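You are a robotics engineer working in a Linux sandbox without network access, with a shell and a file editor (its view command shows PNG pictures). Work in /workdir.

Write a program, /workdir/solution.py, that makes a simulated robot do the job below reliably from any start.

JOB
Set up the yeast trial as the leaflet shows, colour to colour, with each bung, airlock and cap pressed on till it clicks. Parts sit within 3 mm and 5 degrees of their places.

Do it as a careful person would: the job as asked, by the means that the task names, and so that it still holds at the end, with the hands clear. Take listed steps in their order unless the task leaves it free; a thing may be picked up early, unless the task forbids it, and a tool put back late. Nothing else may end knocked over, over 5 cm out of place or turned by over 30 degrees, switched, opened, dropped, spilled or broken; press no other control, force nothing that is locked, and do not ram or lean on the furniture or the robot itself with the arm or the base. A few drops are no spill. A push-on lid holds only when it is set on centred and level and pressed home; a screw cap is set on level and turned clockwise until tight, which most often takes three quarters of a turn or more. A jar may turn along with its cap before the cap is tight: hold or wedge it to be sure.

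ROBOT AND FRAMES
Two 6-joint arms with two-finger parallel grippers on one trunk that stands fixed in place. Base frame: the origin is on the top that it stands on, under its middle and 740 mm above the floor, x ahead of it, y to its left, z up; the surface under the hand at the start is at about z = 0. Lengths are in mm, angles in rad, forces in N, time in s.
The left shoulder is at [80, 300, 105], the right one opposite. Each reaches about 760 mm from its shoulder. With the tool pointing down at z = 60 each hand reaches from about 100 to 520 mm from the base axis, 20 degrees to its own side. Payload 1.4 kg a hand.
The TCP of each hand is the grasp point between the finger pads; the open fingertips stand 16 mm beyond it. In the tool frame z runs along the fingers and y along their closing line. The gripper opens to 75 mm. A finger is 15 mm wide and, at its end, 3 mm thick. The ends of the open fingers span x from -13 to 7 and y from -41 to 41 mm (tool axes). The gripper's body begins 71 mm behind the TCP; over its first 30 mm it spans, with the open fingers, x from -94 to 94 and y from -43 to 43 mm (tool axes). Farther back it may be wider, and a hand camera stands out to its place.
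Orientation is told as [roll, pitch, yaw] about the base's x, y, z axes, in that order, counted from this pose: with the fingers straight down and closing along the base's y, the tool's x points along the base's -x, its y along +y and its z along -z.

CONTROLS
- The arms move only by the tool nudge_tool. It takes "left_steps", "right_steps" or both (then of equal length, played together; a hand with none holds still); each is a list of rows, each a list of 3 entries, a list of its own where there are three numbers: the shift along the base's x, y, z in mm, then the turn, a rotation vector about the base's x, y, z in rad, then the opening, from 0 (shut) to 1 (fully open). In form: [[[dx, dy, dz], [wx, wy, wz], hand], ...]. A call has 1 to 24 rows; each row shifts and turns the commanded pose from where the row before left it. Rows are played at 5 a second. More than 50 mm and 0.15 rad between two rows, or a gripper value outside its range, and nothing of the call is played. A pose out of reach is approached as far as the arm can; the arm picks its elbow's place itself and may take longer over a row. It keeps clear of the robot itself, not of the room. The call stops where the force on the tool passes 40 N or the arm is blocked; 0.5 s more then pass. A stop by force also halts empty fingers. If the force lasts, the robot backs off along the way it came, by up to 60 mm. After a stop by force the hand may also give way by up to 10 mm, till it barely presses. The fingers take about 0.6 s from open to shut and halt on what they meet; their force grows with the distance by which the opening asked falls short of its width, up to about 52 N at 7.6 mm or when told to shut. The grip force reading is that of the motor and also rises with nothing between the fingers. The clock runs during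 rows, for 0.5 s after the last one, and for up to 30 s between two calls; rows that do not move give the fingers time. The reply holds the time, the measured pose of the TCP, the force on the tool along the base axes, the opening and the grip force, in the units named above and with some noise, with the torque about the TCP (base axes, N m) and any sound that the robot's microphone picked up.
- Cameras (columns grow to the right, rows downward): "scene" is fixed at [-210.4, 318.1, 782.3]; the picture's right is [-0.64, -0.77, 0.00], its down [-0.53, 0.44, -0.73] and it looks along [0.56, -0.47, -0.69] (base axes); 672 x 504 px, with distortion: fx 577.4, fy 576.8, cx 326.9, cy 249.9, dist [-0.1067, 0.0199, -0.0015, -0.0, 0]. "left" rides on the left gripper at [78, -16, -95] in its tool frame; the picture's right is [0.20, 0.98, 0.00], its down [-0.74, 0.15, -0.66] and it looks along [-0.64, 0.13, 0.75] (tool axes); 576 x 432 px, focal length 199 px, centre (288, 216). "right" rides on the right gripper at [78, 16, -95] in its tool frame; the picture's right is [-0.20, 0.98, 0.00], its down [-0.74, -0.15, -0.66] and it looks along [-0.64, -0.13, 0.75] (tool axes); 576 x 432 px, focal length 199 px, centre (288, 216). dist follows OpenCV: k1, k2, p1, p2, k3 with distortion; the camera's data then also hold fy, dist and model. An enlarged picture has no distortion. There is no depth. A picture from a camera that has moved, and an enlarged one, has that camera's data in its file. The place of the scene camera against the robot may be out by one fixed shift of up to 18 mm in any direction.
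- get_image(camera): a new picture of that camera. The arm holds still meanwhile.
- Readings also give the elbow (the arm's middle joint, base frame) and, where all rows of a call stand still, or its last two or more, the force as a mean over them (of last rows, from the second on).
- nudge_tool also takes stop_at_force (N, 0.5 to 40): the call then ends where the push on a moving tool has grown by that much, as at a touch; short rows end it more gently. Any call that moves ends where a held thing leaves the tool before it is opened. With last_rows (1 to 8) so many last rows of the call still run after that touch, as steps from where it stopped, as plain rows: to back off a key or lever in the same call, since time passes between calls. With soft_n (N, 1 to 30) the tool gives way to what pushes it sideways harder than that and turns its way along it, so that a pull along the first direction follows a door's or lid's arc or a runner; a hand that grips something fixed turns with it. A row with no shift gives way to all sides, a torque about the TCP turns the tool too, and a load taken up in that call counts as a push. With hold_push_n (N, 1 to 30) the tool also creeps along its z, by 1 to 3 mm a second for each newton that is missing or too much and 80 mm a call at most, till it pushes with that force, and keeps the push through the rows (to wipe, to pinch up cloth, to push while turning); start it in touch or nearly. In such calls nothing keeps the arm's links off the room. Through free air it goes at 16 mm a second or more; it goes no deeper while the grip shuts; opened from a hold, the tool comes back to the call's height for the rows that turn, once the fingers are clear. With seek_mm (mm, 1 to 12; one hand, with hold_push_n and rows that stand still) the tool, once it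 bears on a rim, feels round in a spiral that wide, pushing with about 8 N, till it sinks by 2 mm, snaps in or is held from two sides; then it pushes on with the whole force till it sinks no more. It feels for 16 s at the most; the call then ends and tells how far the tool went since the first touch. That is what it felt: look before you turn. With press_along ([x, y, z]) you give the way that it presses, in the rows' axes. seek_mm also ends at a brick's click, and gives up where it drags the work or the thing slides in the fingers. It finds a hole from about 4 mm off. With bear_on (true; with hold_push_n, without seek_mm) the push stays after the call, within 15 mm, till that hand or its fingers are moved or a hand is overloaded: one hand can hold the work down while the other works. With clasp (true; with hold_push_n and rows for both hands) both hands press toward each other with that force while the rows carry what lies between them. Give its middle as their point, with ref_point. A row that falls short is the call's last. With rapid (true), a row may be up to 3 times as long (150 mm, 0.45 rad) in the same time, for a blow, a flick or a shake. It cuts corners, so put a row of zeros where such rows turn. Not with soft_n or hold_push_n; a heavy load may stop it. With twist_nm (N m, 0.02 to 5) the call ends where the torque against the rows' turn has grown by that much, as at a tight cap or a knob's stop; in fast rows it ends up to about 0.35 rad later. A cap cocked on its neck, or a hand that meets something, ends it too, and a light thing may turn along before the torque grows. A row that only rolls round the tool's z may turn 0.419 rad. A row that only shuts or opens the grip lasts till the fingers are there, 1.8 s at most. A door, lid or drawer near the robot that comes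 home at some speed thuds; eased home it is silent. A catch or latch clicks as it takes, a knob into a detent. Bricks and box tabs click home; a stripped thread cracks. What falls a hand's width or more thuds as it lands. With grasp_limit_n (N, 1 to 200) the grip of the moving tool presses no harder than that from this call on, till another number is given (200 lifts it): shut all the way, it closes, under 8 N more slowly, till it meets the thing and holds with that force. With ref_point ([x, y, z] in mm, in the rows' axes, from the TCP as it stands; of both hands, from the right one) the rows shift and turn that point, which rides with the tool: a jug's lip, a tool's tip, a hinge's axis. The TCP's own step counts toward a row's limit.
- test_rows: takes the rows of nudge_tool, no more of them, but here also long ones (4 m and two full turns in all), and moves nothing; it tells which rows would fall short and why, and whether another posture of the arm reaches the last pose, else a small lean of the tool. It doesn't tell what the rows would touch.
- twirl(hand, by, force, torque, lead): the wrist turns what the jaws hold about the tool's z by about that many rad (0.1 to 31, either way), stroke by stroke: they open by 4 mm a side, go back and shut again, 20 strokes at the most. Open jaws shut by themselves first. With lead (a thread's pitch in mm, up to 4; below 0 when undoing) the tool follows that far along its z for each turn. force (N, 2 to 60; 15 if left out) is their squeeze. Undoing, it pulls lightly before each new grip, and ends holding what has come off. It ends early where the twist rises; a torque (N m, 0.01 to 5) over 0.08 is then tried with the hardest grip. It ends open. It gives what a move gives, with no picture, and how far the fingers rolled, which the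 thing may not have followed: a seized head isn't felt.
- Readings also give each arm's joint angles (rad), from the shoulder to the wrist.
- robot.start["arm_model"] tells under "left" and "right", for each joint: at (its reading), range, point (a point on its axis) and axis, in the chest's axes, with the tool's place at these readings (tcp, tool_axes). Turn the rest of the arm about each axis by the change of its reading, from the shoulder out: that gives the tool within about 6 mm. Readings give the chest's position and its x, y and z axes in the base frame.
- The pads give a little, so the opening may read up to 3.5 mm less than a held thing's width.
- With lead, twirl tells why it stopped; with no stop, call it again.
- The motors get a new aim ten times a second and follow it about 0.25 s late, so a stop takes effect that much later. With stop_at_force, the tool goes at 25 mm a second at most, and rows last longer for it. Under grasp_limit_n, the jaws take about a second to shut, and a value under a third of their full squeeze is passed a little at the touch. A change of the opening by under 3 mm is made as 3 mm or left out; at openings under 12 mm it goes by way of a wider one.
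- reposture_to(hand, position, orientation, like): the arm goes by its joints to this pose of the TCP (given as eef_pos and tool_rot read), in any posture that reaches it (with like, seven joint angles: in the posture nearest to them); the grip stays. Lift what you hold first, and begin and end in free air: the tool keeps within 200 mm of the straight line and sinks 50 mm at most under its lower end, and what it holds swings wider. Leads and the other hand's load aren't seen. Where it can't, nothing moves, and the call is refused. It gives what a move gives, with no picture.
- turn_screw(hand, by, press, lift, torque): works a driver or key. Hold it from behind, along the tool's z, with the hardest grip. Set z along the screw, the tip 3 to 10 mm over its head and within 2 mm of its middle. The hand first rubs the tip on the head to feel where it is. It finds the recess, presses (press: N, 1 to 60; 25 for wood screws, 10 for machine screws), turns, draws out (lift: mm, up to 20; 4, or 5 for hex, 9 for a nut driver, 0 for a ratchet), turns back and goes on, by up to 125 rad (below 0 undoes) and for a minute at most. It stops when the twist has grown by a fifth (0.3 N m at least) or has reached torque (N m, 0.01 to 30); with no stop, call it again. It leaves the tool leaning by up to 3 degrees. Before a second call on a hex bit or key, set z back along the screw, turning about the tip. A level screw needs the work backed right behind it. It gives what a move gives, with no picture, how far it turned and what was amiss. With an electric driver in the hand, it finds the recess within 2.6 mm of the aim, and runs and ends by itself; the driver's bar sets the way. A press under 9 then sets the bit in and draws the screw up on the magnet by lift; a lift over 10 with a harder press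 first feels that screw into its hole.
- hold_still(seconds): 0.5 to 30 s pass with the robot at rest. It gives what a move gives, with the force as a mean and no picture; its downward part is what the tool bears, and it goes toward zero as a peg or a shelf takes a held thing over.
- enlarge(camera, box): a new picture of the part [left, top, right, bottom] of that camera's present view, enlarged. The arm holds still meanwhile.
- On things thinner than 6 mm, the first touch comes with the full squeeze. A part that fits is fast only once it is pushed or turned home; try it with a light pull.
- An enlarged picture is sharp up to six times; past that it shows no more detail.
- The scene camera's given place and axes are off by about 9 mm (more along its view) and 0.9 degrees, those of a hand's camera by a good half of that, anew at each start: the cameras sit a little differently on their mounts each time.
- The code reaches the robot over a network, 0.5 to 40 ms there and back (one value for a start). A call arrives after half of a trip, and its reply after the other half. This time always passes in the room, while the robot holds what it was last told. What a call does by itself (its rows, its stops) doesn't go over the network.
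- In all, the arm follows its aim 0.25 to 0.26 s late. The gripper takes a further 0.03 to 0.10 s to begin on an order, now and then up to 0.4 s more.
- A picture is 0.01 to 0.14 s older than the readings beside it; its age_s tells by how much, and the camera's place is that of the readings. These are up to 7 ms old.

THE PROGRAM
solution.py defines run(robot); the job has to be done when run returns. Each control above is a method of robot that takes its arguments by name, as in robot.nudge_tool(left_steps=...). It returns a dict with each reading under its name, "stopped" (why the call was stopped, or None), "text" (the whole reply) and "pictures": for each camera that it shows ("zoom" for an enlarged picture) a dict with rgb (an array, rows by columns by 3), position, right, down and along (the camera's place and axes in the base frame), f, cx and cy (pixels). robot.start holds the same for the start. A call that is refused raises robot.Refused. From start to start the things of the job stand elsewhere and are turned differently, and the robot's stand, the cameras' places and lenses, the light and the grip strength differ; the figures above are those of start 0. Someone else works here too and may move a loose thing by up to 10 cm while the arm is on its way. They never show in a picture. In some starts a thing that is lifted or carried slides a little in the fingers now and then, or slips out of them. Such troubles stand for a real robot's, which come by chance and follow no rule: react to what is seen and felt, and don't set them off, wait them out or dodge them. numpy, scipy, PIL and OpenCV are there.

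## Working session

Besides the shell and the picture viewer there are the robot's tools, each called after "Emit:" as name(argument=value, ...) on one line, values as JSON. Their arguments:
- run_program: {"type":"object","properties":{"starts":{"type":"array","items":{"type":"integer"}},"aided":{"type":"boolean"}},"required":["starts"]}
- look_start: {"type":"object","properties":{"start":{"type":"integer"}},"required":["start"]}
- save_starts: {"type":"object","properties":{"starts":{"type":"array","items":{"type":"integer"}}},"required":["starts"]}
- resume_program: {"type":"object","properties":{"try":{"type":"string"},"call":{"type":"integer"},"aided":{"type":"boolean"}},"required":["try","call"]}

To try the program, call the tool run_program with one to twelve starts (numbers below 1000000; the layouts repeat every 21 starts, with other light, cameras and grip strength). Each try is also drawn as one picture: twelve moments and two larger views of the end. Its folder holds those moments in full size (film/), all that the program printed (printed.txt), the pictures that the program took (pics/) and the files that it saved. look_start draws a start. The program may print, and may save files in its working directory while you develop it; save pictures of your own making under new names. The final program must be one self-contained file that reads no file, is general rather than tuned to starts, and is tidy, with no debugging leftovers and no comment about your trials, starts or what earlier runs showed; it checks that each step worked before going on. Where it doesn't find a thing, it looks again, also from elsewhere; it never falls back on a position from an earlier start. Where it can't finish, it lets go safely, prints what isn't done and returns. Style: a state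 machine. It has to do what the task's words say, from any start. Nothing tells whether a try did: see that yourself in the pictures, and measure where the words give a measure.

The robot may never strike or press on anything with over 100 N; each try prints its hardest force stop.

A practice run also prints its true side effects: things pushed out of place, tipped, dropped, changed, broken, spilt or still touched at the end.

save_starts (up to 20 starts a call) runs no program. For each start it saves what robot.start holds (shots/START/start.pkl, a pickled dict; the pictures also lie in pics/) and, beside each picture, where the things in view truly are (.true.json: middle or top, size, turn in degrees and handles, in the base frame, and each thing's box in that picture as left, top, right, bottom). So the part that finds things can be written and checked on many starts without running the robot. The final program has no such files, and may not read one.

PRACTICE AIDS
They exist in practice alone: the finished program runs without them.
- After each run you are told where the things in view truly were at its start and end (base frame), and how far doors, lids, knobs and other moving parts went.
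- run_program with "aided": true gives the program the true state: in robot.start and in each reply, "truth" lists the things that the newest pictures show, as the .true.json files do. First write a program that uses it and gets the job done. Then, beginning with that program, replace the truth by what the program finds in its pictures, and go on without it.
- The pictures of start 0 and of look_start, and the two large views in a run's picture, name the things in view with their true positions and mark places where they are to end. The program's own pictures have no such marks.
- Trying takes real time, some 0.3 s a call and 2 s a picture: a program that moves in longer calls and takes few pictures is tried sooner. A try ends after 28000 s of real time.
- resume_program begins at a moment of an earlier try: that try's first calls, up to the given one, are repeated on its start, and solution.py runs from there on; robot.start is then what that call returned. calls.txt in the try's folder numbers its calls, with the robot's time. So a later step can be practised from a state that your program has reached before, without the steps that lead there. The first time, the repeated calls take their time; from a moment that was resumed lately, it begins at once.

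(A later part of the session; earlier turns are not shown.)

```bash
cd /workdir && cat m/d_view.py m/da_wire.py m/e_calib.py; cat x/dev.py x/r1.py build.py
```

```text
# ---------------------------------------------------------------- pictures

# hue from, hue to (degrees) and least saturation, once the table is made grey
TINTS = {'red': (-15, 10.5, 0.36), 'yellow': (40, 62, 0.38), 'blue': (205, 240, 0.3),
         'cork': (10.5, 31, 0.25), 'wood': (27, 44, 0.22)}
WIDE = dict(f=199.1, cx=288.0, cy=216.0, rgb=np.zeros((432, 576, 3), np.uint8))


def sample(image, pixels):
    """Values of an image at places whose pixel centres lie at half numbers."""
    grid = (pixels - 0.5).astype(np.float32)
    return cv2.remap(image, grid[..., 0], grid[..., 1], cv2.INTER_LINEAR,
                     borderMode=cv2.BORDER_REPLICATE).astype(float)


class View:
    """A picture of a hand's camera, with the posture in which it was taken."""

    def __init__(self, arm, picture, other=None):
        self.arm, self.rgb = arm, picture['rgb']
        self.focal, self.centre = picture['f'], np.array([picture['cx'], picture['cy']])
        self.size = np.array(self.rgb.shape[1::-1])
        self.reading, self.opening = arm.reading, arm.width
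        self.reported = camera_pose(picture) if 'along' in picture else arm.reading @ arm.mount
        self.other = (other, other.angles, other.width) if other else None
        self.slack, self.backlash = np.zeros(6), BACKLASH * arm.heading
        self.features, self.matches = None, {}
        self.place()

    def place(self):
        """Works out where the camera was, by the arm's present calibration."""
        self.angles = self.arm.motor_angles(self.reported @ inverse(self.arm.mount)) - self.backlash
        self.pose = self.arm.camera(self.angles + self.slack)
        self.eye, self.cache = self.pose[:3, 3], {}

    def project(self, points):
        local = (points - self.eye) @ self.pose[:3, :3]
        depth = np.maximum(local[..., 2], 1.0)
        return local[..., :2] / depth[..., None] * self.focal + self.centre, depth

    def rays(self, pixels):
        flat = (pixels - self.centre) / self.focal
        return unit(np.c_[flat, np.ones(len(flat))] @ self.pose[:3, :3].T)

    def hidden(self):
        """The pixels that the robot's own arms cover."""
        if 'hidden' not in self.cache:
            mask = np.zeros(self.rgb.shape[:2], np.uint8)
            for arm, angles, opening in filter(None, [(self.arm, self.angles, self.opening),
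                                                      self.other]):
                centres, radii = arm.balls(angles, opening)
                pixels, depth = self.project(centres)
                stretch = length(centres - self.eye) / depth
                for k in np.nonzero((depth > radii + 8) & (stretch < 2.5))[0]:
                    size = (radii[k] + 2) * self.focal / depth[k] * np.sqrt(stretch[k])
                    cv2.circle(mask, pixels[k].astype(int).tolist(), int(size), 1, -1)
            self.cache['hidden'] = cv2.morphologyEx(mask, cv2.MORPH_CLOSE, np.ones((9, 9)))
        return self.cache['hidden']

    def shows(self, points, border=3, past_hand=True):
        pixels, depth = self.project(points)
        seen = (depth > 20) & (pixels > border).all(-1) & (pixels < self.size - border).all(-1)
        if past_hand:
            x, y = np.clip(pixels, 0, self.size - 1).astype(int).T
            seen &= self.hidden()[y, x].T == 0
        return seen

    def tinted(self, tint):
        """The pixels of one of the TINTS."""
        if tint not in self.cache:
            balanced = cv2.GaussianBlur(self.rgb, (0, 0), 0.7) / self.arm.white
            hue, saturation, value = cv2.split(
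                cv2.cvtColor(balanced.astype(np.float32), cv2.COLOR_RGB2HSV))
            hue[hue > 300] -= 360
            strong = value * saturation > 12
            for name, (low, high, least) in TINTS.items():
                self.cache[name] = np.packbits((hue >= low) & (hue < high) & (saturation > least)
                                               & strong, axis=1)
        return np.unpackbits(self.cache[tint], axis=1)


def table_white(views):
    """The colour that a camera gives to the table, the largest bright thing in its pictures."""
    pixels = np.vstack([view.rgb[::4, ::4].reshape(-1, 3) for view in views]).astype(float)
    pixels = pixels[pixels.max(1) < 245]
    bright = pixels[pixels.min(1) > np.percentile(pixels.min(1), 80)]
    return np.median(bright / bright.mean(1, keepdims=True), 0)


def outline(thing, pose, view):
    """Points round the coloured part of a thing as a view sees it, and the way out at each."""
    polygons = []
    for piece in thing.shape.coloured:
        points = apply(pose, piece)
        if thing.kind == 'bottle':
            facing = ((apply(inverse(pose), view.eye) - piece[:48]) * piece[:48])[:, :2].sum(1) > 0
            arc = np.roll(np.arange(48), -np.argmin(facing))
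            order = np.r_[arc[facing[arc]], 48 + arc[facing[arc]][::-1]]
        else:
            order = cv2.convexHull(view.project(points)[0].astype(np.float32), returnPoints=False)
        polygons.append(points[order.ravel()])
    flats = [view.project(polygon)[0] for polygon in polygons]
    points, normals = np.zeros((0, 3)), np.zeros((0, 2))
    for polygon, flat in zip(polygons, flats):
        if len(flat) < 3:
            continue
        sides = np.roll(flat, -1, 0) - flat
        run = np.r_[0, np.cumsum(length(sides))]
        along = np.linspace(0, run[-1], int(np.clip(run[-1] / 2, 12, 160)), endpoint=False)
        side = np.searchsorted(run, along, 'right') - 1
        share = ((along - run[side]) / length(sides)[side])[:, None]
        spots = polygon[side] * (1 - share) + np.roll(polygon, -1, 0)[side] * share
        sense = np.sign(cv2.contourArea(flat.astype(np.float32), oriented=True))
        outside = np.ones(len(spots), bool)
        for rival in (each.astype(np.float32) for each in flats if each is not flat):
            outside &= [cv2.pointPolygonTest(rival, pixel, True) < -0.5
                        for pixel in view.project(spots)[0].tolist()]
        points = np.vstack([points, spots[outside]])
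        normals = np.vstack([normals, sense * unit(sides[side, ::-1] * (1, -1))[outside]])
    return points, normals


def find_edges(view, tint, pixels, normals, reach):
    """How far along each normal the tint ends, in pixels; NaN where it does not."""
    step = max(0.5, reach / 12)
    offsets = step * np.arange(-int(reach / step) - 5, int(reach / step) + 6)
    probes = pixels[:, None] + offsets[:, None] * normals[:, None]
    inside, rgb = sample(view.tinted(tint) * np.uint8(255), probes) / 255, sample(view.rgb, probes)
    contrast = np.pad(length(rgb[:, 2:] - rgb[:, :-2]), ((0, 0), (1, 1)))
    ends = ((inside[:, :-10] + inside[:, 2:-8]) * (2 - inside[:, 8:-2] - inside[:, 10:])) / 4
    worth = (ends > 0.45) * ends * contrast[:, 5:-5] * (1 - 0.4 * np.abs(offsets[5:-5]) / reach)
    near = worth.argmax(1)[:, None] + np.arange(2, 9)
    weights = np.take_along_axis(contrast, near, 1) ** 2 + 1e-6
    return np.where(worth.max(1) > 3, (offsets[near] * weights).sum(1) / weights.sum(1), np.nan)


def fit(thing, views, spread, reaches=(6, 3, 1.5, 1), pose=None):
    """Moves a thing's outline onto the edges in the views.

    spread is how far its middle may be off along, and about, the base's axes; reaches are how far
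    edges are sought in each round. Gives the pose and the share of the outline that was found.
    """
    start = (thing.pose if pose is None else pose) @ shift(0, 0, thing.shape.middle)
    middle, stiffness = start, np.diag(np.maximum(spread, 1e-5) ** -2.0)
    for reach in reaches:
        pose = middle @ shift(0, 0, -thing.shape.middle)
        normal, pull = stiffness, -stiffness @ difference(start, middle)
        found = sought = 0.0
        for view in views:
            points, normals = outline(thing, pose, view)
            seen = view.shows(points)
            if seen.sum() < 8:
                continue
            pixels, depth = view.project(points[seen])
            normals, scale = normals[seen], view.focal / depth.mean()
            offsets = find_edges(view, thing.colour, pixels, normals, max(1.5, reach * scale))
            share = seen.mean() / seen.sum()
            found += share * (np.abs(offsets) < max(0.8, 0.7 * scale)).sum()
            sought += share * seen.sum()
            inward = -(normals * (pixels - view.centre)).sum(1) / view.focal
            by_shift = np.c_[normals, inward] @ view.pose[:3, :3].T * (view.focal / depth)[:, None]
            slopes = np.c_[by_shift, np.cross(points[seen] - middle[:3, 3], by_shift)]
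            weights = np.nan_to_num(1 / (1 + (offsets / max(0.5, reach * scale / 3)) ** 2) ** 2)
            weights *= 30 * share / max(0.3, 0.1 * scale) ** 2
            normal = normal + slopes.T @ (slopes * weights[:, None])
            pull = pull + slopes.T @ (np.nan_to_num(offsets) * weights)
        middle = moved(middle, np.linalg.solve(normal, pull))
        middle = respun(middle, start) if thing.kind in KINDS else middle
    return middle @ shift(0, 0, -thing.shape.middle), found / max(sought, 0.5)



# ---------------------------------------------------------------- close measurement

def rims_and_limbs(lines, eye):
    """Points on the edges that an eye sees of lines turned about z, and points just beyond them."""
    spots = []
    for line in lines:
        for r, z in line:
            spots += [((r, angle, z), (r, angle + 0.01, z))
                      for angle in np.linspace(0, 2 * np.pi, int(2 * r) + 20, endpoint=False)]
        for (r, z), (next_r, next_z) in itertools.pairwise(line):
            slope = (next_r - r) / (next_z - z + 1e-9)
            grazing = (r + slope * (eye[2] - z)) / length(eye[:2])
            for side in (1, -1) if abs(grazing) < 1 else ():
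                angle = np.arctan2(eye[1], eye[0]) + side * np.arccos(grazing)
                spots += [[(r + slope * up, angle, z + up) for up in (rise, rise + 0.1)]
                          for rise in np.arange(0.7, next_z - z, 1.4)]
    r, angle, z = np.reshape(spots, (-1, 2, 3)).T
    return np.stack([r * np.cos(angle), r * np.sin(angle), z], -1)


def wireframe(thing, pose, view, blockers=()):
    """The points of a round part's edges that a view shows, and the normal in the picture at each."""
    eye, held = apply(inverse(pose), view.eye)[0], view.arm.held
    skin, within = (rims_and_limbs(lines, eye) for lines in (thing.shape.profile, thing.shape.within))
    points, beyond = apply(pose, np.concatenate([skin, within], 1))
    sight = points[:, None] + unit(view.eye - points)[:, None] * np.arange(3, 90, 3)[:, None]
    seen = gaps(sight, 0, thing.at(pose).solids()) > -0.3
    seen[skin.shape[1]:] = True
    seen &= view.shows(points, past_hand=thing is not held)
    for blocker in blockers:
        seen &= gaps(sight, 0, blocker.solids()) > -0.3
    if thing is held and thing.shape.soft:
        seen &= np.abs(apply(inverse(view.arm.tool()), points)[:, 1]) < view.opening / 2 - 1
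    along = unit(view.project(beyond)[0] - view.project(points)[0])
    return points[seen], along[seen, ::-1] * (1, -1)


def coloured_share(thing, pose, view, blockers=()):
    """How much of what a view shows of a part's coloured side does have its colour."""
    piece = thing.shape.coloured[0]
    middle = piece.mean(0)
    points = apply(pose, middle + (piece - middle) * (0.9, 0.9, 0.5))
    seen = view.shows(points) & ((points - apply(pose, middle)) @ (view.eye - points[0]) > 0)
    sight = points[:, None] + unit(view.eye - points)[:, None] * np.arange(3, 90, 3)[:, None]
    for blocker in blockers:
        seen &= gaps(sight, 0, blocker.solids()) > 0
    if seen.sum() < 5:
        return 1.0
    return sample(view.tinted(thing.colour), view.project(points[seen])[0][None]).mean()


def edge_strengths(view, points, normals, reach):
    """Offsets (mm) along the normals, and from 0 to 1 how clear an edge there is at each."""
    pixels, depth = view.project(points)
    scale = (view.focal / depth)[:, None, None]
    offsets = np.arange(-reach, reach, 0.6 / scale.mean())
    probes = pixels[:, None] + scale * offsets[:, None] * normals[:, None]
    along = scale * normals[:, None, ::-1] * (1, -1)
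    image = cv2.GaussianBlur(np.sqrt(view.rgb + np.float32(10)), (0, 0), 0.7)
    rgb = np.mean([sample(image, probes + step * along) for step in np.linspace(-0.7, 0.7, 5)], 0)
    contrast = length(gaussian_filter1d(rgb, 1.0, axis=1, order=1))
    sharp = np.maximum(contrast - grey_opening(contrast, (1, 13)), 0)
    sharp *= contrast == maximum_filter1d(contrast, 3)
    return offsets, sharp**2 / (sharp**2 + (1.5 * np.median(contrast) + 0.02) ** 2)


def align(thing, view, spread, axes=np.eye(3), blockers=()):
    """Moves a round part's wireframe onto the edges in a close view.

    spread is how far its middle may be off along, and about, the axes.
    Gives the pose and the share of the wireframe that was found.
    """
    start, to_foot = thing.pose @ shift(0, 0, thing.shape.middle), shift(0, 0, -thing.shape.middle)
    basis, random = np.kron(np.eye(2), axes) * spread, np.random.default_rng(0)

    def refine(best, reach, count, scatter, blurs):
        """The best step from a number of beginnings round the last one, and its score."""
        middle = moved(start, basis @ best)
        points, normals = wireframe(thing, middle @ to_foot, view, blockers)
        if len(points) < 30:
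            return best, 0.0
        pixels, depth = view.project(points)
        weights = 1 / (cdist(pixels, pixels) < 0.9 * view.focal / depth).sum(1)
        weights /= weights.sum()
        inward = -(normals * (pixels - view.centre)).sum(1) / view.focal
        by_shift = np.c_[normals, inward] @ view.pose[:3, :3].T
        slopes = np.c_[by_shift, np.cross(points - middle[:3, 3], by_shift)] @ basis
        offsets, strengths = edge_strengths(view, points, normals, reach)
        rows, step = np.arange(len(points)), offsets[1] - offsets[0]
        trials = best + scatter * random.normal(size=(count, 6)) * (np.arange(count) > 0)[:, None]
        for blur in np.hypot(blurs, step):
            bell = np.exp(-0.5 * ((offsets - offsets[:, None]) / blur) ** 2)
            mass = strengths @ bell + 1e-9
            nearest, worth = (strengths * offsets) @ bell / mass, np.minimum(mass, 1) * weights[:, None]
            for _ in range(4):
                columns = np.rint(((trials - best) @ slopes.T + reach) / step).astype(int)
                columns = np.clip(columns, 0, len(offsets) - 1)
                weighted = worth[rows, columns][:, None] * slopes.T * (150 / blur**2)
                pull = weighted @ (nearest[rows, columns] + slopes @ best)[..., None]
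                trials = np.linalg.solve(weighted @ slopes + np.eye(6), pull)[..., 0]
        scores = worth[rows, columns].sum(1)
        winner = np.argmax(150 * scores - 0.5 * length(trials) ** 2)
        return trials[winner], scores[winner]

    far = refine(np.zeros(6), 13, 300, 1.0, (1.2, 0.6, 0.3, 0.2))[0]
    beginnings = (refine(far, 4, 60, 0.3, (1.2, 0.6, 0.3, 0.2))[0],
                  refine(np.zeros(6), 4, 40, 0.15, (0.5, 0.3, 0.2))[0])
    best, score = max((refine(each, 3, 1, 0.0, (0.3, 0.2)) for each in beginnings),
                      key=lambda result: 150 * result[1] - length(result[0]) ** 2)
    return respun(moved(start, basis @ best), start) @ to_foot, score

# ---------------------------------------------------------------- calibration

SLACK_SPREAD = np.array([0.05, 0.06, 0.06, 0.08, 0.12, 0.12]) * DEG


def find_features(view):
    """Features, found in a conformal copy of the picture so that its rim is not stretched."""
    def flatten(pixels):
        bent = (pixels - (330, 270)) / (3 * view.focal)
        return 2 * bent / (1 - (bent * bent).sum(-1, keepdims=True))

    source = flatten(np.indices((540, 660))[::-1].transpose(1, 2, 0)) * view.focal + view.centre
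    grey = sample(np.sqrt(cv2.cvtColor(view.rgb, cv2.COLOR_RGB2GRAY) * np.float32(255)), source)
    hidden = cv2.dilate(view.hidden(), np.ones((21, 21)))
    free = (sample(hidden, source) == 0) & (np.abs(source - view.centre) < view.centre - 4).all(-1)
    sift = cv2.SIFT_create(2000, contrastThreshold=0.012, enable_precise_upscale=True)
    spots, looks = sift.detectAndCompute(grey.astype(np.uint8), free.astype(np.uint8))
    if looks is None:
        return np.zeros((0, 2)), np.zeros((0, 128), np.float32)
    places = flatten(np.array([spot.pt for spot in spots]))
    return places, np.sqrt(looks / looks.sum(1, keepdims=True))


def match(first, second):
    """Pairs of indices of the features that two views have in common."""
    (places_a, looks_a), (places_b, looks_b) = first.features, second.features
    none = np.zeros((0, 2), int)
    if min(len(looks_a), len(looks_b)) < 20 or first.pose[:3, 2] @ second.pose[:3, 2] < 0.1:
        return none
    alike = looks_a @ looks_b.T
    a, b = np.arange(len(alike)), alike.argmax(1)
    best, mutual = alike[a, b], alike.argmax(0)[b] == a
    alike[a, b] = 0
    pairs = np.c_[a, b][mutual & (1 - best < 0.58 * (1 - alike.max(1)))]
    rays_a, rays_b = (view.rays(places[pairs[:, k]] * view.focal + view.centre)
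                      for k, (view, places) in enumerate([(first, places_a), (second, places_b)]))
    between = second.eye - first.eye
    pairs = pairs[np.abs(np.cross(rays_a, rays_b) @ between) < 0.15 * length(between) + 15]
    if len(pairs) < 16:
        return none
    _, good = cv2.findEssentialMat(places_a[pairs[:, 0]], places_b[pairs[:, 1]], np.eye(3),
                                   cv2.RANSAC, 0.999, 0.7 / first.focal)
    return none if good is None or good.sum() < 16 else pairs[good[:, 0] > 0]


def find_tracks(views):
    """Sightings of features seen three times or more: which view, which feature, and where."""
    for view in views:
        view.features = view.features or find_features(view)
    counts = [len(view.features[0]) for view in views]
    starts, links = np.cumsum([0] + counts), []
    for (i, first), (j, second) in itertools.combinations(enumerate(views), 2):
        if second not in first.matches:
            first.matches[second] = match(first, second)
        links.append(first.matches[second] + (starts[i], starts[j]))
    links = np.vstack(links)
    graph = sparse.coo_matrix((np.ones(len(links)), links.T), (starts[-1], starts[-1]))
    _, track = connected_components(graph, directed=False)
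    seen_in = np.repeat(np.arange(len(views)), counts)
    sightings = np.bincount(track)
    distinct = np.bincount(np.unique(np.c_[track, seen_in], axis=0)[:, 0])
    keep = ((distinct >= 3) & (sightings == distinct))[track]
    places = np.vstack([view.features[0] for view in views])
    return seen_in[keep], np.unique(track[keep], return_inverse=True)[1], places[keep]


def summed(index, values):
    total = np.zeros((index.max() + 1,) + values.shape[1:])
    np.add.at(total, index, values)
    return total


def triangulate(track, eyes, rays):
    """The point nearest to the rays of each track; a far one where they do not meet ahead."""
    across = np.eye(3) - rays[:, :, None] * rays[:, None]
    points = np.linalg.solve(summed(track, across) + 1e-6 * np.eye(3),
                             summed(track, across @ eyes[..., None]))[..., 0]
    behind = ((points[track] - eyes) * rays).sum(1) < 60
    points[track[behind]] = (eyes + 1500 * rays)[behind]
    return points


def camera_poses(arms, views, unknowns):
    """Camera poses for the arms' flaws and the views' slack, and how they change with these."""
    count = len(FLAW_USUAL)
    slack = unknowns[2 * count:].reshape(-1, 6)
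    poses, slopes = np.zeros((len(views), 4, 4)), np.zeros((len(views), 6, len(unknowns)))
    for n, arm in enumerate(arms):
        own = np.array([k for k, view in enumerate(views) if view.arm is arm])
        angles = np.array([views[k].angles for k in own]) + slack[own]
        flaws = unknowns[n * count:(n + 1) * count]
        poses[own] = arm.camera(angles, flaws)
        for k, step in enumerate(np.eye(count) * 1e-5):
            slopes[own, :, n * count + k] = difference(poses[own], arm.camera(angles, flaws + step))
        for k, step in enumerate(np.eye(6) * 1e-5):
            slopes[own, :, 2 * count + 6 * own + k] = difference(poses[own],
                                                                 arm.camera(angles + step, flaws))
    return poses, slopes.reshape(-1, len(unknowns)) / 1e-5


def calibrate(arms, views):
    """Fits the arms' flaws to what the views share (bundle adjustment); gives the sure points."""
    seen_in, track, places = find_tracks(views)
    usual = np.r_[FLAW_USUAL, FLAW_USUAL, np.zeros(6 * len(views))]
    stiffness = np.r_[FLAW_SPREAD, FLAW_SPREAD, np.tile(SLACK_SPREAD, len(views))] ** -2.0
    unknowns = np.concatenate([arm.flaws for arm in arms] + [view.slack for view in views])
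    focal, points = views[0].focal, None

    def spread_out(blocks, index):
        return sparse.bsr_matrix((blocks, index, np.arange(len(index) + 1))).tocsr()

    for step in range(24):
        poses, slopes = camera_poses(arms, views, unknowns)
        axes, eyes = poses[seen_in, :3, :3], poses[seen_in, :3, 3]
        if step in (0, 6, 12):
            rays = (axes @ np.c_[places, np.ones(len(places))][..., None])[..., 0]
            points = triangulate(track, eyes, unit(rays))
        sight = points[track] - eyes
        local = (sight[:, None] @ axes)[:, 0]
        depth = np.maximum(local[:, 2:], 20)
        flat = local[:, :2] / depth
        miss = length(flat - places) * focal
        weight = (local[:, 2] > 20) / np.hypot(1, miss / max(0.5, 12 * 0.75**step)) / 0.4 * focal
        by_point = ((axes[:, :, :2] - axes[:, :, 2:] * flat[:, None]).transpose(0, 2, 1)
                    * (weight[:, None] / depth)[..., None])
        by_camera = np.concatenate([-by_point, np.cross(by_point, sight[:, None])], 2)
        error = ((flat - places) * weight[:, None]).ravel()
        curvature = summed(track, by_point.transpose(0, 2, 1) @ by_point)
        damping = 1e-7 + 1e-5 * np.trace(curvature, axis1=1, axis2=2)
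        doubt = np.linalg.inv(curvature + damping[:, None, None] * np.eye(3))
        on_points, on_cameras = spread_out(by_point, track), spread_out(by_camera, seen_in)
        freed, coupling = spread_out(doubt, np.arange(len(doubt))), on_cameras.T @ on_points
        used = slopes[:on_cameras.shape[1]]
        reduced = (on_cameras.T @ on_cameras - coupling @ freed @ coupling.T).toarray()
        pull = on_cameras.T @ error - coupling @ (freed @ (on_points.T @ error))
        change = -np.linalg.solve(used.T @ reduced @ used + np.diag(stiffness),
                                  used.T @ pull + stiffness * (unknowns - usual))
        points -= (freed @ (on_points.T @ error + coupling.T @ (used @ change))).reshape(-1, 3)
        unknowns += change
    arms[0].flaws, arms[1].flaws, slack = np.split(unknowns, [len(FLAW_USUAL), 2 * len(FLAW_USUAL)])
    for view, own in zip(views, slack.reshape(-1, 6)):
        view.slack = own
        view.place()
    log('BA', len(views), len(points), np.median(miss).round(2), (miss < 1).mean().round(2), np.bincount(seen_in[miss < 1]).tolist())  # DEV
    sure = (np.bincount(track, miss < 1) >= 3) & (np.trace(doubt, axis1=1, axis2=2) < 16)
    return points[sure]



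import pickle,time,os,traceback
np.set_printoptions(precision=1,suppress=True,linewidth=220)
LOG=[None,0,0.0];TRACE=[];SHOTS=[];TRUTH={}
def log(*a):
    a=[round(float(x),2) if isinstance(x,(float,np.floating)) else x for x in a]
    if LOG[0] is None: print(*a)
    else: print(f'[{LOG[1]} {LOG[2]:.0f}s]',*a,file=LOG[0],flush=True)
def trace(g,arm,r):
    LOG[2]=r['time_s']
    TRACE.append(dict(n=LOG[1],arm=arm.name,aim=arm.aim,reading=arm.reading,f=arm.force,m=r[arm.name+'_moment'],w=arm.width,gf=r[arm.name+'_gripper_force'],t=r['time_s'],held=str(arm.held)))
def raw(v):
    R=v.reported
    return dict(arm=v.arm.name,pic=dict(png=cv2.imencode('.png',v.rgb)[1],f=v.focal,cx=v.centre[0],cy=v.centre[1],position=R[:3,3],right=R[:3,0],down=R[:3,1],along=R[:3,2]),heading=v.backlash/DRAG,reading=v.reading,width=v.opening,other=v.other[1:])
def cooked(r,arms):
    a=arms[r['arm']=='right'];o=arms[r['arm']=='left'];a.reading,a.width=r['reading'],r['width'];a.angles=a.motor_angles(a.reading)
    a.heading=r.get('heading',np.zeros(6));v=View(a,dict(r['pic'],rgb=cv2.imdecode(r['pic']['png'],1)));v.other=(o,*r['other']);return v
def crop(thing,v,size=300,pose=None,tint=True,reach=3):
    pose=thing.pose if pose is None else pose
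    P,N=outline(thing,pose,v)
    if len(P)==0: return np.zeros((size,size,3),'u1')
    px,dep=v.project(P);q=np.clip(px,0,v.size);c=(q.min(0)+q.max(0))/2;h=np.ptp(q,axis=0).max()*.7+4;s=size/2/h
    M=np.array([[s,0,size/2-(c[0]-.5)*s],[0,s,size/2-(c[1]-.5)*s]]);img=cv2.warpAffine(v.rgb[...,::-1],M,(size,size),flags=cv2.INTER_CUBIC)
    if tint: m=cv2.warpAffine(v.tinted(thing.colour)*255,M,(size,size))>127;img[cv2.morphologyEx(m.astype('u1'),cv2.MORPH_GRADIENT,np.ones((2,2)))>0]=(255,255,0)
    off=find_edges(v,thing.colour,px,N,max(1.5,reach*v.focal/dep.mean()));seen=v.shows(P,past_hand=thing is not v.arm.held)
    for p,n,o,k in zip(px,N,off,seen):
        cv2.circle(img,((p-c)*s+size/2).astype(int).tolist(),1,(0,255,0) if k else (0,90,0),-1)
        if o==o and k: cv2.circle(img,((p+n*o-c)*s+size/2).astype(int).tolist(),1,(255,0,255),-1)
    return img
def shot(tag,thing,v,pose,score,blockers=()):
    if v is None: return
    os.makedirs('fits',exist_ok=True)
    im=cv2.resize(crop(thing,v,300,pose,tint=False),(340,255)) if thing.kind=='rack' else wire(thing,v,pose,255,blockers)
    cv2.putText(im,f'{LOG[1]} {thing} {score:.2f}',(2,12),0,.45,(255,255,255),1);cv2.imwrite(f'fits/{LOG[1]:04d}_{tag}_{thing.kind}.jpg',im)
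    h=v.arm.held
    pickle.dump(dict(tag=tag,kind=thing.kind,colour=thing.colour,prior=thing.pose,pose=pose,score=score,blockers=[(b.kind,b.colour,b.pose) for b in blockers],held=thing is h,load=h and (h.kind,h.colour,h.pose),views=[raw(v)],truth=dict(TRUTH)),open(f'fits/{LOG[1]:04d}_{tag}_{thing.kind}.pkl','wb'))
class Counted:
    def __init__(s,robot): s.r=robot;s.start=robot.start;s.Refused=robot.Refused
    def __getattr__(s,n):
        def f(**k):
            LOG[1]+=1;r=getattr(s.r,n)(**k)
            for l in r['text'].split('\n'):
                if any(w in l.lower() for w in ('click','thud','sound','heard','crack')): log('SOUND',l[:200])
            T=r.get('truth')
            if T:
                for t in (T['things'] if isinstance(T,dict) else T): TRUTH[t['name'].replace('trial ','').replace('dust ','')]=dict(t,n=LOG[1])
            return r
        return f
def tr(p):
    t=TRUTH.get(str(p))
    return '' if not t else f"T{LOG[1]-t['n']}:{t['centre']} tilt {t['tilt']} yaw {t['yaw']}"
def ctr(p,pose=None):
    pose=p.pose if pose is None else pose
    return f"{(pose@[0,0,p.shape.height/2,1])[:3]} lean {lean(pose)/DEG:.1f}"
def save_state(job,name):
    W=job.world
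    pickle.dump(dict(n=LOG[1],arms=[{k:v for k,v in vars(a).items() if k!='held'} for a in W.arms],things={k:vars(t) for k,t in W.things.items()},wells=W.wells,extra={k:v for k,v in vars(W).items() if k in ('known',)}),open(name,'wb'))
def load_world(name):
    d=pickle.load(open(name,'rb'));arms=[]
    for v in d['arms']:
        a=Arm.__new__(Arm);a.heading=np.zeros(6);a.push=0.0;vars(a).update(v,held=None);arms.append(a)
    W=World(arms);W.things={k:Thing(**v) for k,v in d['things'].items()};W.wells=d['wells']
    if abs(list(W.wells.values())[0][1,3])+abs(list(W.wells.values())[1][1,3])>1e-6: W.wells={k:shift(round((inverse(W.things['cork rack'].pose)@w)[0,3]),0,WELL_FLOOR) for k,w in W.wells.items()}
    W.doubt=0;LOG[1]=d['n']
    return W
def resumed(robot,name):
    W=load_world(name);pics={h:dict(position=[0,0,0],right=[1,0,0],down=[0,1,0],along=[0,0,1]) for h in ('left','right')}
    r=Counted(robot);n=LOG[1];r.start=dict(r.hold_still(seconds=.5),pictures=pics);job=Job(r);job.world=job.rig.world=W;job.rig.arms=W.arms
    for a in W.arms: a.update(r.start)
    job.survey=lambda:State.CHOOSE
    return job
def wire(thing,v,pose,size=400,blockers=()):
    P,N=wireframe(thing,pose,v,blockers);img=cv2.resize(v.rgb[...,::-1],(size*4//3,size),interpolation=cv2.INTER_AREA);s=size/v.size[1]
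    if len(P):
        o,S=edge_strengths(v,P,N,3);S=(S*(np.abs(o)<.35)).max(1)
        for p,k in zip(v.project(P)[0],S): cv2.circle(img,((p*s-.5)*16).astype(int).tolist(),20,(0,255,0) if k>.4 else (255,0,255),-1,cv2.LINE_AA,4)
    return img


def run(robot):
    LOG[0]=open('log.txt','w');job=resumed(robot,open('/workdir/resume.txt').read().strip()) if robot.start['time_s']>0 else Job(Counted(robot))
    try: job.run()
    except Exception: log(traceback.format_exc());print(traceback.format_exc()[-600:])
    pickle.dump(TRACE,open('trace.pkl','wb'))
    print('home',sum(p.home for p in job.world.parts()),'snaps',job.rig.snaps,'troubles',job.tries['troubles'],'calls',LOG[1],'t',LOG[2])
"""build.py [final] extra...  -> solution.py (or lib.py)"""
import sys,glob,re
args=sys.argv[1:]
src=''.join(open(f).read() for f in sorted(glob.glob('/workdir/m/[a-y]*_*.py')))
open('/workdir/lib.py','w').write(src)
if args and args[0]=='final':
    src='\n'.join(l for l in src.split('\n') if not l.rstrip().endswith('# DEV')).rstrip()+'\n'
    open('/workdir/solution.py','w').write(src)
elif args:
    open('/workdir/solution.py','w').write(src+''.join(open(a).read() for a in args))
```

```bash
cd /workdir && cat lg; grep -n "move \|check\|SOUND\|TROUBLE" runs/026_start1/log.txt | cut -c1-200
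```

```text
#!/bin/bash
# lg RUN from to [exclude]
awk -F'[[ ]' -v a=${2:-0} -v b=${3:-99999} '/^\[/{n=$2} n>=a && n<=b' runs/$1*/log.txt | grep -Ev "${4:-settle}" | cut -c1-${5:-190}
3:[235 0s]    move yellow bung left seat 2.93 tilt 20.0 [  7.3  -2.8  39.   42.5 -14.5  44.5]
58:[287 389s]    check [ 0.3 -0.4  4.2] 4.19 False False
60:[287 389s]    move yellow bung right refit 0.0 tilt 20.0 [ 42.3  26.3 -25.8  69.    7.1 -14. ]
76:[308 421s] SOUND heard: snap
82:[313 425s]    check [-0.1  0.2 -1.1] -1.14 True True
84:[313 425s]    move red bung left seat 2.93 tilt 20.0 [-13.3  21.4  10.4  46.6 -14.6  43.7]
135:[362 488s] SOUND heard: snap
141:[367 491s]    check [ 0.4 -0.7 -0.3] -0.33 True True
143:[367 491s]    move blue bung left seat 3.39 tilt 30.0 [ -1.7 -17.4  51.7  53.8  29.7 -81.5]
154:[378 508s] SOUND heard: thud
156:[378 512s] TROUBLE the left arm was stopped on its way
164:[388 537s]    move blue bung left leave 13.54 tilt -130.0 [  6.3   6.8  39.6  52.8 -48.3  98.3]
181:[406 569s]    move blue bung left seat 4.2 tilt 90.0 [  2.9   5.4  32.1  55.1   0.2 -58.1]
212:[438 615s] SOUND heard: snap
218:[443 619s]    check [0.7 0.7 0.2] 0.15 True True
220:[443 619s]    move yellow airlock right seat 3.54 tilt 90.0 [-7.6 -3.9 42.8 52.7 -0.3  2.5]
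247:[471 662s] SOUND heard: snap
253:[476 666s]    check [ 4.8 -1.8  2.7] inf True False
255:[476 666s]    move blue airlock right seat 5.86 tilt -50.0 [ -7.8  -8.1  52.4  13.6  23.2 -28.3]
283:[504 714s] SOUND heard: snap
289:[509 718s]    check [-0.5  0.2 -0.1] -0.13 True True
291:[509 718s]    move red airlock right seat 6.69 tilt -50.0 [ 22.4  -6.1  51.5   8.7 -15.9  22.8]
321:[539 771s] SOUND heard: snap
327:[544 775s]    check [-0.5 -0.6  2.1] 2.14 True True
329:[544 775s]    move red cap left seat 3.2 tilt 30.0 [-67.6  15.6  23.1  24.3   8.1 -16.8]
355:[574 835s] SOUND heard: snap
361:[579 840s]    check [ 0.8 -0.2 -1.9] -1.88 True True
363:[579 840s]    move blue cap right seat 3.27 tilt 30.0 [-14.6  44.9 -21.9  38.   -3.    7.1]
390:[609 895s] SOUND heard: snap
396:[614 899s]    check [ 0.4  0.3 -1.7] -1.73 True True
```

```bash
cd /workdir && ./lg 026 250 313 'settle| line ' 210; ./lg 026 340 362 'settle| line |measure' 210
```

```text
[251 355s]    measure yellow bottle 0.6 0.65 [380.7   1.7  73.1] lean 0.3 d [-0.1 -0.1 -0. ] T0:[368.0, 2.0, 72.0] tilt 0 yaw -137.0
[253 358s]    measure yellow bottle 0.6 0.6 [381.2   1.9  73.3] lean 0.3 d [0.6 0.2 0.2] T0:[368.0, 2.0, 72.0] tilt 0 yaw -137.0
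[255 361s]    measure yellow bottle 0.61 0.6 [381.    1.7  73.4] lean 0.3 d [-0.2 -0.2  0.1] T0:[368.0, 2.0, 72.0] tilt 0 yaw -137.0
[256 361s]    measure yellow bung 0.82 1.0 [380.1   1.7 154.5] lean 2.8 d [ 0.4 -0.7 -1.5] T0:[367.0, 1.0, 154.0] tilt 3 yaw 119.0
[256 361s] INSERT yellow bung
[257 363s]    in 9 [-0.4 -0.4  2. ] [-1.2 -2.5  0.1] F [ 1.6 -1.9  5.1] w 34.6 T0:[367.0, 2.0, 148.0] tilt 2 yaw 119.0 T0:[369.0, 2.0, 72.0] tilt 0 yaw -138.0
[257 363s] PRESS yellow bung
[259 366s]    in 3.0 [-0.  -0.5  5.4] [-1.8 -2.9  0.1] F [-0.1 -2.6 11.7] w 34.6 T0:[367.0, 2.0, 147.0] tilt 3 yaw 119.0 T0:[369.0, 2.0, 72.0] tilt 0 yaw -138.0
[260 367s]    push 3 off [-0.  -0.2  0.8] [-0.2 -0.2 -0. ] F [ 0.7 -1.5  8.4] w 34.6 T0:[367.0, 2.0, 147.0] tilt 3 yaw 119.0 T0:[369.0, 2.0, 72.0] tilt 0 yaw -138.0
[261 367s]    push 6 off [ 0.2 -0.2  1.1] [-0.2 -0.2 -0. ] F [-3.1  2.5  4.6] w 34.6 T0:[367.0, 2.0, 147.0] tilt 3 yaw 119.0 T0:[369.0, 2.0, 72.0] tilt 0 yaw -138.0
[262 368s]    push 9 off [ 0.5 -0.3  1.3] [-0.2 -0.2 -0. ] F [-3.9  1.3  6.6] w 34.6 T0:[367.0, 2.0, 147.0] tilt 3 yaw 119.0 T0:[369.0, 2.0, 72.0] tilt 0 yaw -138.0
[263 369s]    push 12 off [ 0.6 -0.3  1. ] [-0.3 -0.3 -0. ] F [-3.   1.4  9.5] w 34.6 T0:[367.0, 2.0, 146.0] tilt 3 yaw 119.0 T0:[369.0, 2.0, 72.0] tilt 0 yaw -138.0
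[264 370s]    push 15 off [ 0.6 -0.6  0.9] [-0.1 -0.3  0. ] F [ 1.   0.  16.4] w 34.6 T0:[367.0, 2.0, 146.0] tilt 2 yaw 119.0 T0:[369.0, 2.0, 72.0] tilt 0 yaw -138.0
[265 371s]    push 18 off [ 1.6 -1.3 -0.6] [-0.2 -0.4 -0.1] F [ 1.3 -1.6 16.8] w 34.6 T0:[368.0, 2.0, 144.0] tilt 1 yaw 119.0 T0:[369.0, 2.0, 72.0] tilt 0 yaw -138.0
[266 371s]    push 21 off [ 2.  -1.5 -1.6] [-0.1 -0.4  0.1] F [-0.1  0.  17.7] w 34.6 T0:[368.0, 2.0, 143.0] tilt 1 yaw 119.0 T0:[369.0, 2.0, 72.0] tilt 0 yaw -138.0
[267 372s]    push 24 off [ 2.5 -1.6 -3. ] [-0.3 -0.7  0.3] F [ 0.9  0.  20.9] w 35.0 T0:[368.0, 1.0, 142.0] tilt 6 yaw 120.0 T0:[369.0, 2.0, 72.0] tilt 0 yaw -138.0
[268 373s]    push 27 off [ 3.7 -1.9 -4.9] [-0.3 -0.7  0.4] F [-0.9  0.7 23.5] w 34.6 T0:[369.0, 1.0, 140.0] tilt 11 yaw 119.0 T0:[369.0, 2.0, 72.0] tilt 0 yaw -138.0
[268 373s] TWIST yellow bung
[269 374s]    push 4 off [ 4.  -3.8 -7.6] [-0.6 -0.6  0.4] F [ 2.9 -4.7  1.6] w 34.6 T0:[369.0, 0.0, 140.0] tilt 12 yaw 120.0 T0:[369.0, 2.0, 72.0] tilt 0 yaw -139.0
[270 375s]    push 4 off [ 3.6 -4.7 -8. ] [-1.  -0.5  1.6] F [ 1.4 -3.7  6.2] w 34.6 T0:[369.0, 0.0, 140.0] tilt 11 yaw 106.0 T0:[369.0, 1.0, 72.0] tilt 0 yaw -153.0
[271 376s]    push 4 off [ 2.7 -5.  -8. ] [-0.9 -0.5  1.9] F [-3.1  1.9 -0.4] w 34.6 T0:[368.0, 0.0, 140.0] tilt 11 yaw 91.0 T0:[369.0, 2.0, 72.0] tilt 0 yaw -169.0
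[272 378s]    push 4 off [ 1.6 -5.6 -8.1] [-1.  -0.1  1.8] F [-3.9  1.1  0.6] w 34.6 T0:[368.0, 0.0, 140.0] tilt 11 yaw 76.0 T0:[369.0, 1.0, 72.0] tilt 0 yaw 176.0
[273 379s]    push 4 off [ 1.8 -5.4 -8.2] [-0.9 -0.5  1.6] F [-3.2  1.3  0.7] w 34.6 T0:[370.0, 0.0, 140.0] tilt 12 yaw 61.0 T0:[372.0, 2.0, 72.0] tilt 0 yaw 160.0
[273 379s] PRESS yellow bung
[274 380s]    push 3 off [ 1.6 -5.2 -8.1] [-1.  -0.5  1. ] F [ 1.3 -2.7  5.4] w 34.6 T0:[370.0, 0.0, 140.0] tilt 11 yaw 60.0 T0:[372.0, 2.0, 72.0] tilt 0 yaw 159.0
[275 380s]    push 6 off [ 1.5 -5.3 -8. ] [-1.1 -0.5  0.9] F [ 1.6 -2.6  9.8] w 34.6 T0:[370.0, 0.0, 140.0] tilt 11 yaw 60.0 T0:[372.0, 2.0, 72.0] tilt 0 yaw 159.0
[276 381s]    push 9 off [ 2.1 -5.8 -7.9] [-1.  -0.4  0.9] F [-2.6  1.4  6.2] w 34.6 T0:[370.0, 0.0, 140.0] tilt 11 yaw 60.0 T0:[372.0, 1.0, 72.0] tilt 0 yaw 159.0
[277 382s]    push 12 off [ 2.2 -5.5 -7.8] [-1.  -0.5  0.8] F [-2.8 -0.9  9.7] w 34.6 T0:[370.0, 0.0, 140.0] tilt 11 yaw 60.0 T0:[372.0, 2.0, 72.0] tilt 0 yaw 159.0
[278 383s]    push 15 off [ 2.2 -5.3 -7.5] [-1.1 -0.3  0.9] F [-3.4 -0.4 11.5] w 34.6 T0:[370.0, 0.0, 140.0] tilt 11 yaw 60.0 T0:[372.0, 2.0, 72.0] tilt 0 yaw 159.0
[279 383s]    push 18 off [ 2.  -5.5 -7.4] [-1.1 -0.4  0.9] F [-0.2 -1.2 16.9] w 34.6 T0:[370.0, 0.0, 140.0] tilt 11 yaw 60.0 T0:[372.0, 2.0, 72.0] tilt 0 yaw 159.0
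[280 384s]    push 21 off [ 2.3 -5.8 -7.5] [-1.2 -0.4  0.8] F [-2.9  0.7 18.5] w 34.6 T0:[370.0, 0.0, 140.0] tilt 11 yaw 60.0 T0:[372.0, 2.0, 72.0] tilt 0 yaw 159.0
[281 385s]    push 24 off [ 1.8 -6.4 -7.2] [-1.1 -0.3  0.7] F [-2.5  1.  22.1] w 34.6 T0:[370.0, 0.0, 140.0] tilt 11 yaw 60.0 T0:[372.0, 1.0, 72.0] tilt 0 yaw 159.0
[282 386s]    push 27 off [ 1.3 -5.9 -8. ] [-0.9  0.1  0.7] F [-2.7  1.7 23.7] w 34.6 T0:[370.0, 0.0, 140.0] tilt 11 yaw 60.0 T0:[372.0, 1.0, 72.0] tilt 0 yaw 159.0
[282 386s] RELEASE yellow bung
[285 389s] CHECK yellow bung
[286 389s]    measure yellow bung 0.89 1.0 [383.3   1.  141.3] lean 2.3 d [ 2.7 -0.5  0.9] T0:[371.0, 1.0, 141.0] tilt 2 yaw 69.0
[287 389s]    measure yellow bottle 0.62 0.58 [383.5   1.7  73.1] lean 0.3 d [ 2.3 -0.  -0.3] T0:[371.0, 1.0, 72.0] tilt 0 yaw 158.0
[287 389s]    check [ 0.3 -0.4  4.2] 4.19 False False
[287 389s] CHOOSE yellow bung
[287 389s]    move yellow bung right refit 0.0 tilt 20.0 [ 42.3  26.3 -25.8  69.    7.1 -14. ]
[287 389s] APPROACH yellow bung
[292 404s]    measure yellow bung 0.97 1.0 [383.5   1.5 141.6] lean 2.6 d [0.2 0.6 0.3] T0:[371.0, 1.0, 141.0] tilt 2 yaw 69.0
[294 405s]    measure yellow bung 0.98 1.0 [383.9   0.9 141.7] lean 2.5 d [ 0.4 -0.5  0.1] T0:[371.0, 1.0, 141.0] tilt 2 yaw 69.0
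[294 405s] GRIP yellow bung
[298 414s]    grip 37.1 10.5 [ 0.3 -0.1  0.3]
[298 414s] PRESS yellow bung
[300 416s]    in 3.0 [ 0.2 -0.2  1.2] [ 2.5 -1.3  0.1] F [2.6 0.2 6.1] w 36.8 T0:[371.0, 1.0, 141.0] tilt 3 yaw 69.0 T0:[371.0, 1.0, 72.0] tilt 0 yaw 159.0
[301 416s]    push 3 off [0.3 0.6 0.5] [ 0.1 -0.1  0. ] F [0.9 1.  7.1] w 36.8 T0:[371.0, 1.0, 141.0] tilt 3 yaw 69.0 T0:[371.0, 1.0, 72.0] tilt 0 yaw 159.0
[302 417s]    push 6 off [0.7 0.6 1. ] [ 0. -0. -0.] F [1.8 0.5 9.4] w 36.8 T0:[371.0, 1.0, 141.0] tilt 2 yaw 69.0 T0:[371.0, 1.0, 72.0] tilt 0 yaw 159.0
[303 418s]    push 9 off [0.8 0.3 1.2] [ 0.1 -0.1 -0. ] F [-1.8 -2.9  6.5] w 36.8 T0:[371.0, 1.0, 141.0] tilt 2 yaw 69.0 T0:[371.0, 1.0, 72.0] tilt 0 yaw 159.0
[304 419s]    push 12 off [0.9 0.2 1.6] [ 0.1 -0.1 -0. ] F [ 0.7  0.8 12.9] w 36.8 T0:[371.0, 1.0, 141.0] tilt 2 yaw 69.0 T0:[371.0, 1.0, 72.0] tilt 0 yaw 159.0
[305 419s]    push 15 off [0.9 0.5 1.8] [ 0.2 -0.3  0. ] F [ 1.3  0.4 17.3] w 36.8 T0:[371.0, 1.0, 141.0] tilt 2 yaw 69.0 T0:[371.0, 1.0, 72.0] tilt 0 yaw 159.0
[306 420s]    push 18 off [1.3 0.3 2.1] [ 0.  -0.3  0. ] F [ 0.8  0.9 17.7] w 36.8 T0:[371.0, 1.0, 141.0] tilt 2 yaw 69.0 T0:[371.0, 1.0, 72.0] tilt 0 yaw 159.0
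[307 421s]    push 21 off [1.6 0.6 2.1] [ 0.  -0.2 -0. ] F [-1.5 -0.4 18.1] w 36.8 T0:[371.0, 1.0, 140.0] tilt 2 yaw 69.0 T0:[371.0, 1.0, 72.0] tilt 0 yaw 159.0
[308 421s] SOUND heard: snap
[308 422s]    push 24 off [ 1.5  0.2 -0.1] [-0.4  0.3 -0.1] F [-0.9 -1.  18. ] w 36.8 T0:[371.0, 2.0, 136.0] tilt 0 yaw 69.0 T0:[371.0, 2.0, 72.0] tilt 0 yaw 159.0
[308 422s] RELEASE yellow bung
[311 425s] CHECK yellow bung
[312 425s]    measure yellow bung 0.96 1.0 [382.8   0.8 135.4] lean 0.2 d [-0.7 -1.2 -1.7] T0:[371.0, 1.0, 136.0] tilt 0 yaw 69.0
[313 425s]    measure yellow bottle 0.6 0.62 [382.7   0.6  72.6] lean 0.1 d [-0.8 -0.8 -0.6] T0:[371.0, 1.0, 72.0] tilt 0 yaw 159.0
[313 425s]    check [-0.1  0.2 -1.1] -1.14 True True
[313 425s] CHOOSE yellow bung
[313 425s]    move red bung left seat 2.93 tilt 20.0 [-13.3  21.4  10.4  46.6 -14.6  43.7]
[313 425s] APPROACH red bung
[340 469s]    push 6 off [0.6 0.6 1.3] [-0.1 -0.2 -0.1] F [-2.5  2.7  6.6] w 36.8 T0:[367.0, 98.0, 146.0] tilt 1 yaw 10.0 T0:[369.0, 96.0, 72.0] tilt 0 yaw 174.0
[341 470s]    push 9 off [0.4 0.  1.6] [-0.1 -0.3 -0.1] F [-1.8  0.3  7.4] w 36.8 T0:[367.0, 98.0, 146.0] tilt 1 yaw 10.0 T0:[369.0, 96.0, 72.0] tilt 0 yaw 174.0
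[342 470s]    push 12 off [ 1.2 -0.2  1.1] [ 0.   0.1 -0.2] F [-2.6  0.5 11.7] w 36.8 T0:[367.0, 98.0, 145.0] tilt 0 yaw 10.0 T0:[369.0, 96.0, 72.0] tilt 0 yaw 174.0
[343 471s]    push 15 off [ 1.9 -0.6 -0.9] [-0.1 -0.1 -0.2] F [-0.6 -0.3 11.3] w 36.8 T0:[368.0, 98.0, 143.0] tilt 3 yaw 9.0 T0:[369.0, 96.0, 72.0] tilt 0 yaw 174.0
[344 472s]    push 18 off [ 2.4 -1.5 -2.5] [-0.1 -0.2 -0.2] F [ 0.6 -0.3 15.8] w 36.8 T0:[368.0, 97.0, 141.0] tilt 5 yaw 8.0 T0:[369.0, 96.0, 72.0] tilt 0 yaw 174.0
[345 472s]    push 21 off [ 2.6 -1.7 -3.3] [-0.2 -0.3 -0.3] F [-1.6  0.5 17.4] w 36.8 T0:[368.0, 97.0, 140.0] tilt 6 yaw 8.0 T0:[369.0, 96.0, 72.0] tilt 0 yaw 174.0
[346 473s]    push 24 off [ 2.7 -1.3 -4. ] [-0.3 -0.3 -0.2] F [-1.3  2.2 20.9] w 36.8 T0:[369.0, 97.0, 138.0] tilt 7 yaw 7.0 T0:[369.0, 96.0, 72.0] tilt 0 yaw 174.0
[347 474s]    push 27 off [ 2.2 -0.5 -5.6] [-0.1 -0.  -0.1] F [-1.3 -0.4 22.6] w 36.8 T0:[369.0, 97.0, 138.0] tilt 6 yaw 7.0 T0:[369.0, 96.0, 72.0] tilt 0 yaw 174.0
[347 474s] TWIST red bung
[348 475s]    push 4 off [ 2.  -2.1 -6.8] [-0.2  0.1 -0.4] F [ 1.3 -1.5  0.7] w 36.8 T0:[369.0, 97.0, 138.0] tilt 6 yaw 7.0 T0:[369.0, 96.0, 72.0] tilt 0 yaw 175.0
[349 476s]    push 4 off [ 4.4 -3.4 -7.5] [-0.8 -0.5  1.3] F [-2.7  1.   0.6] w 36.8 T0:[371.0, 95.0, 138.0] tilt 4 yaw -6.0 T0:[371.0, 95.0, 72.0] tilt 0 yaw 174.0
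[350 478s]    push 4 off [ 5.  -3.2 -7.4] [-1.  -0.5  1.8] F [-2.4  1.4  2. ] w 36.8 T0:[372.0, 95.0, 138.0] tilt 4 yaw -21.0 T0:[372.0, 96.0, 72.0] tilt 0 yaw 159.0
[351 479s]    push 4 off [ 3.9 -4.1 -7.3] [-1.1 -0.4  1.7] F [-2.7  1.6  0.3] w 36.8 T0:[372.0, 95.0, 138.0] tilt 4 yaw -36.0 T0:[372.0, 96.0, 72.0] tilt 0 yaw 144.0
[352 480s]    push 4 off [ 3.5 -4.4 -7.3] [-0.9 -0.1  1.8] F [-2.5  1.2  1. ] w 36.8 T0:[372.0, 94.0, 138.0] tilt 4 yaw -51.0 T0:[372.0, 96.0, 72.0] tilt 1 yaw 129.0
[353 482s]    push 4 off [ 2.3 -3.4 -7.3] [-0.9 -0.1  1.6] F [-3.1  1.1  1.4] w 36.8 T0:[371.0, 95.0, 138.0] tilt 4 yaw -66.0 T0:[371.0, 96.0, 72.0] tilt 0 yaw 114.0
[353 482s] PRESS red bung
[354 482s]    push 3 off [ 2.1 -3.3 -7.5] [-0.8 -0.1  0.9] F [-2.9  1.1  1.6] w 36.8 T0:[371.0, 95.0, 138.0] tilt 4 yaw -67.0 T0:[371.0, 96.0, 72.0] tilt 0 yaw 113.0
[355 483s]    push 6 off [ 1.9 -3.8 -7.4] [-1.1 -0.1  0.6] F [-0.7  0.4  6.4] w 36.8 T0:[371.0, 95.0, 138.0] tilt 4 yaw -67.0 T0:[371.0, 96.0, 72.0] tilt 0 yaw 113.0
[356 484s]    push 9 off [ 1.8 -3.5 -7.5] [-1.2 -0.2  0.7] F [ 0.8 -0.2 11.5] w 36.8 T0:[371.0, 95.0, 138.0] tilt 4 yaw -67.0 T0:[371.0, 96.0, 72.0] tilt 0 yaw 113.0
[357 485s]    push 12 off [ 2.1 -3.5 -7.5] [-1.1 -0.2  0.7] F [-3.2  1.5 10. ] w 36.8 T0:[371.0, 95.0, 138.0] tilt 4 yaw -67.0 T0:[371.0, 96.0, 72.0] tilt 0 yaw 113.0
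[358 486s]    push 15 off [ 1.8 -3.8 -7.3] [-1.1 -0.3  0.5] F [ 1.3 -0.1 17.3] w 36.8 T0:[371.0, 96.0, 138.0] tilt 4 yaw -67.0 T0:[371.0, 96.0, 72.0] tilt 0 yaw 113.0
[359 486s]    push 18 off [ 2.1 -3.9 -7.2] [-1.1 -0.2  0.5] F [-2.8  0.8 17.6] w 36.8 T0:[371.0, 96.0, 137.0] tilt 4 yaw -67.0 T0:[371.0, 96.0, 72.0] tilt 0 yaw 113.0
[360 487s]    push 21 off [ 2.3 -4.1 -7.5] [-1.1 -0.2  0.6] F [-1.2  1.2 22.3] w 36.8 T0:[371.0, 96.0, 137.0] tilt 4 yaw -67.0 T0:[371.0, 96.0, 72.0] tilt 0 yaw 113.0
[361 488s]    push 24 off [ 1.3 -3.4 -8.3] [-0.9  0.2  0.5] F [-0.1  2.4 23.8] w 36.8 T0:[371.0, 96.0, 137.0] tilt 3 yaw -67.0 T0:[371.0, 96.0, 72.0] tilt 0 yaw 113.0
[362 488s] SOUND heard: snap
[362 488s]    push 27 off [ 1.4 -3.3 -9.7] [-0.9  0.3  0.5] F [-1.2  1.3 24.5] w 36.8 T0:[371.0, 96.0, 137.0] tilt 2 yaw -67.0 T0:[371.0, 96.0, 72.0] tilt 0 yaw 113.0
[362 488s] RELEASE red bung
```

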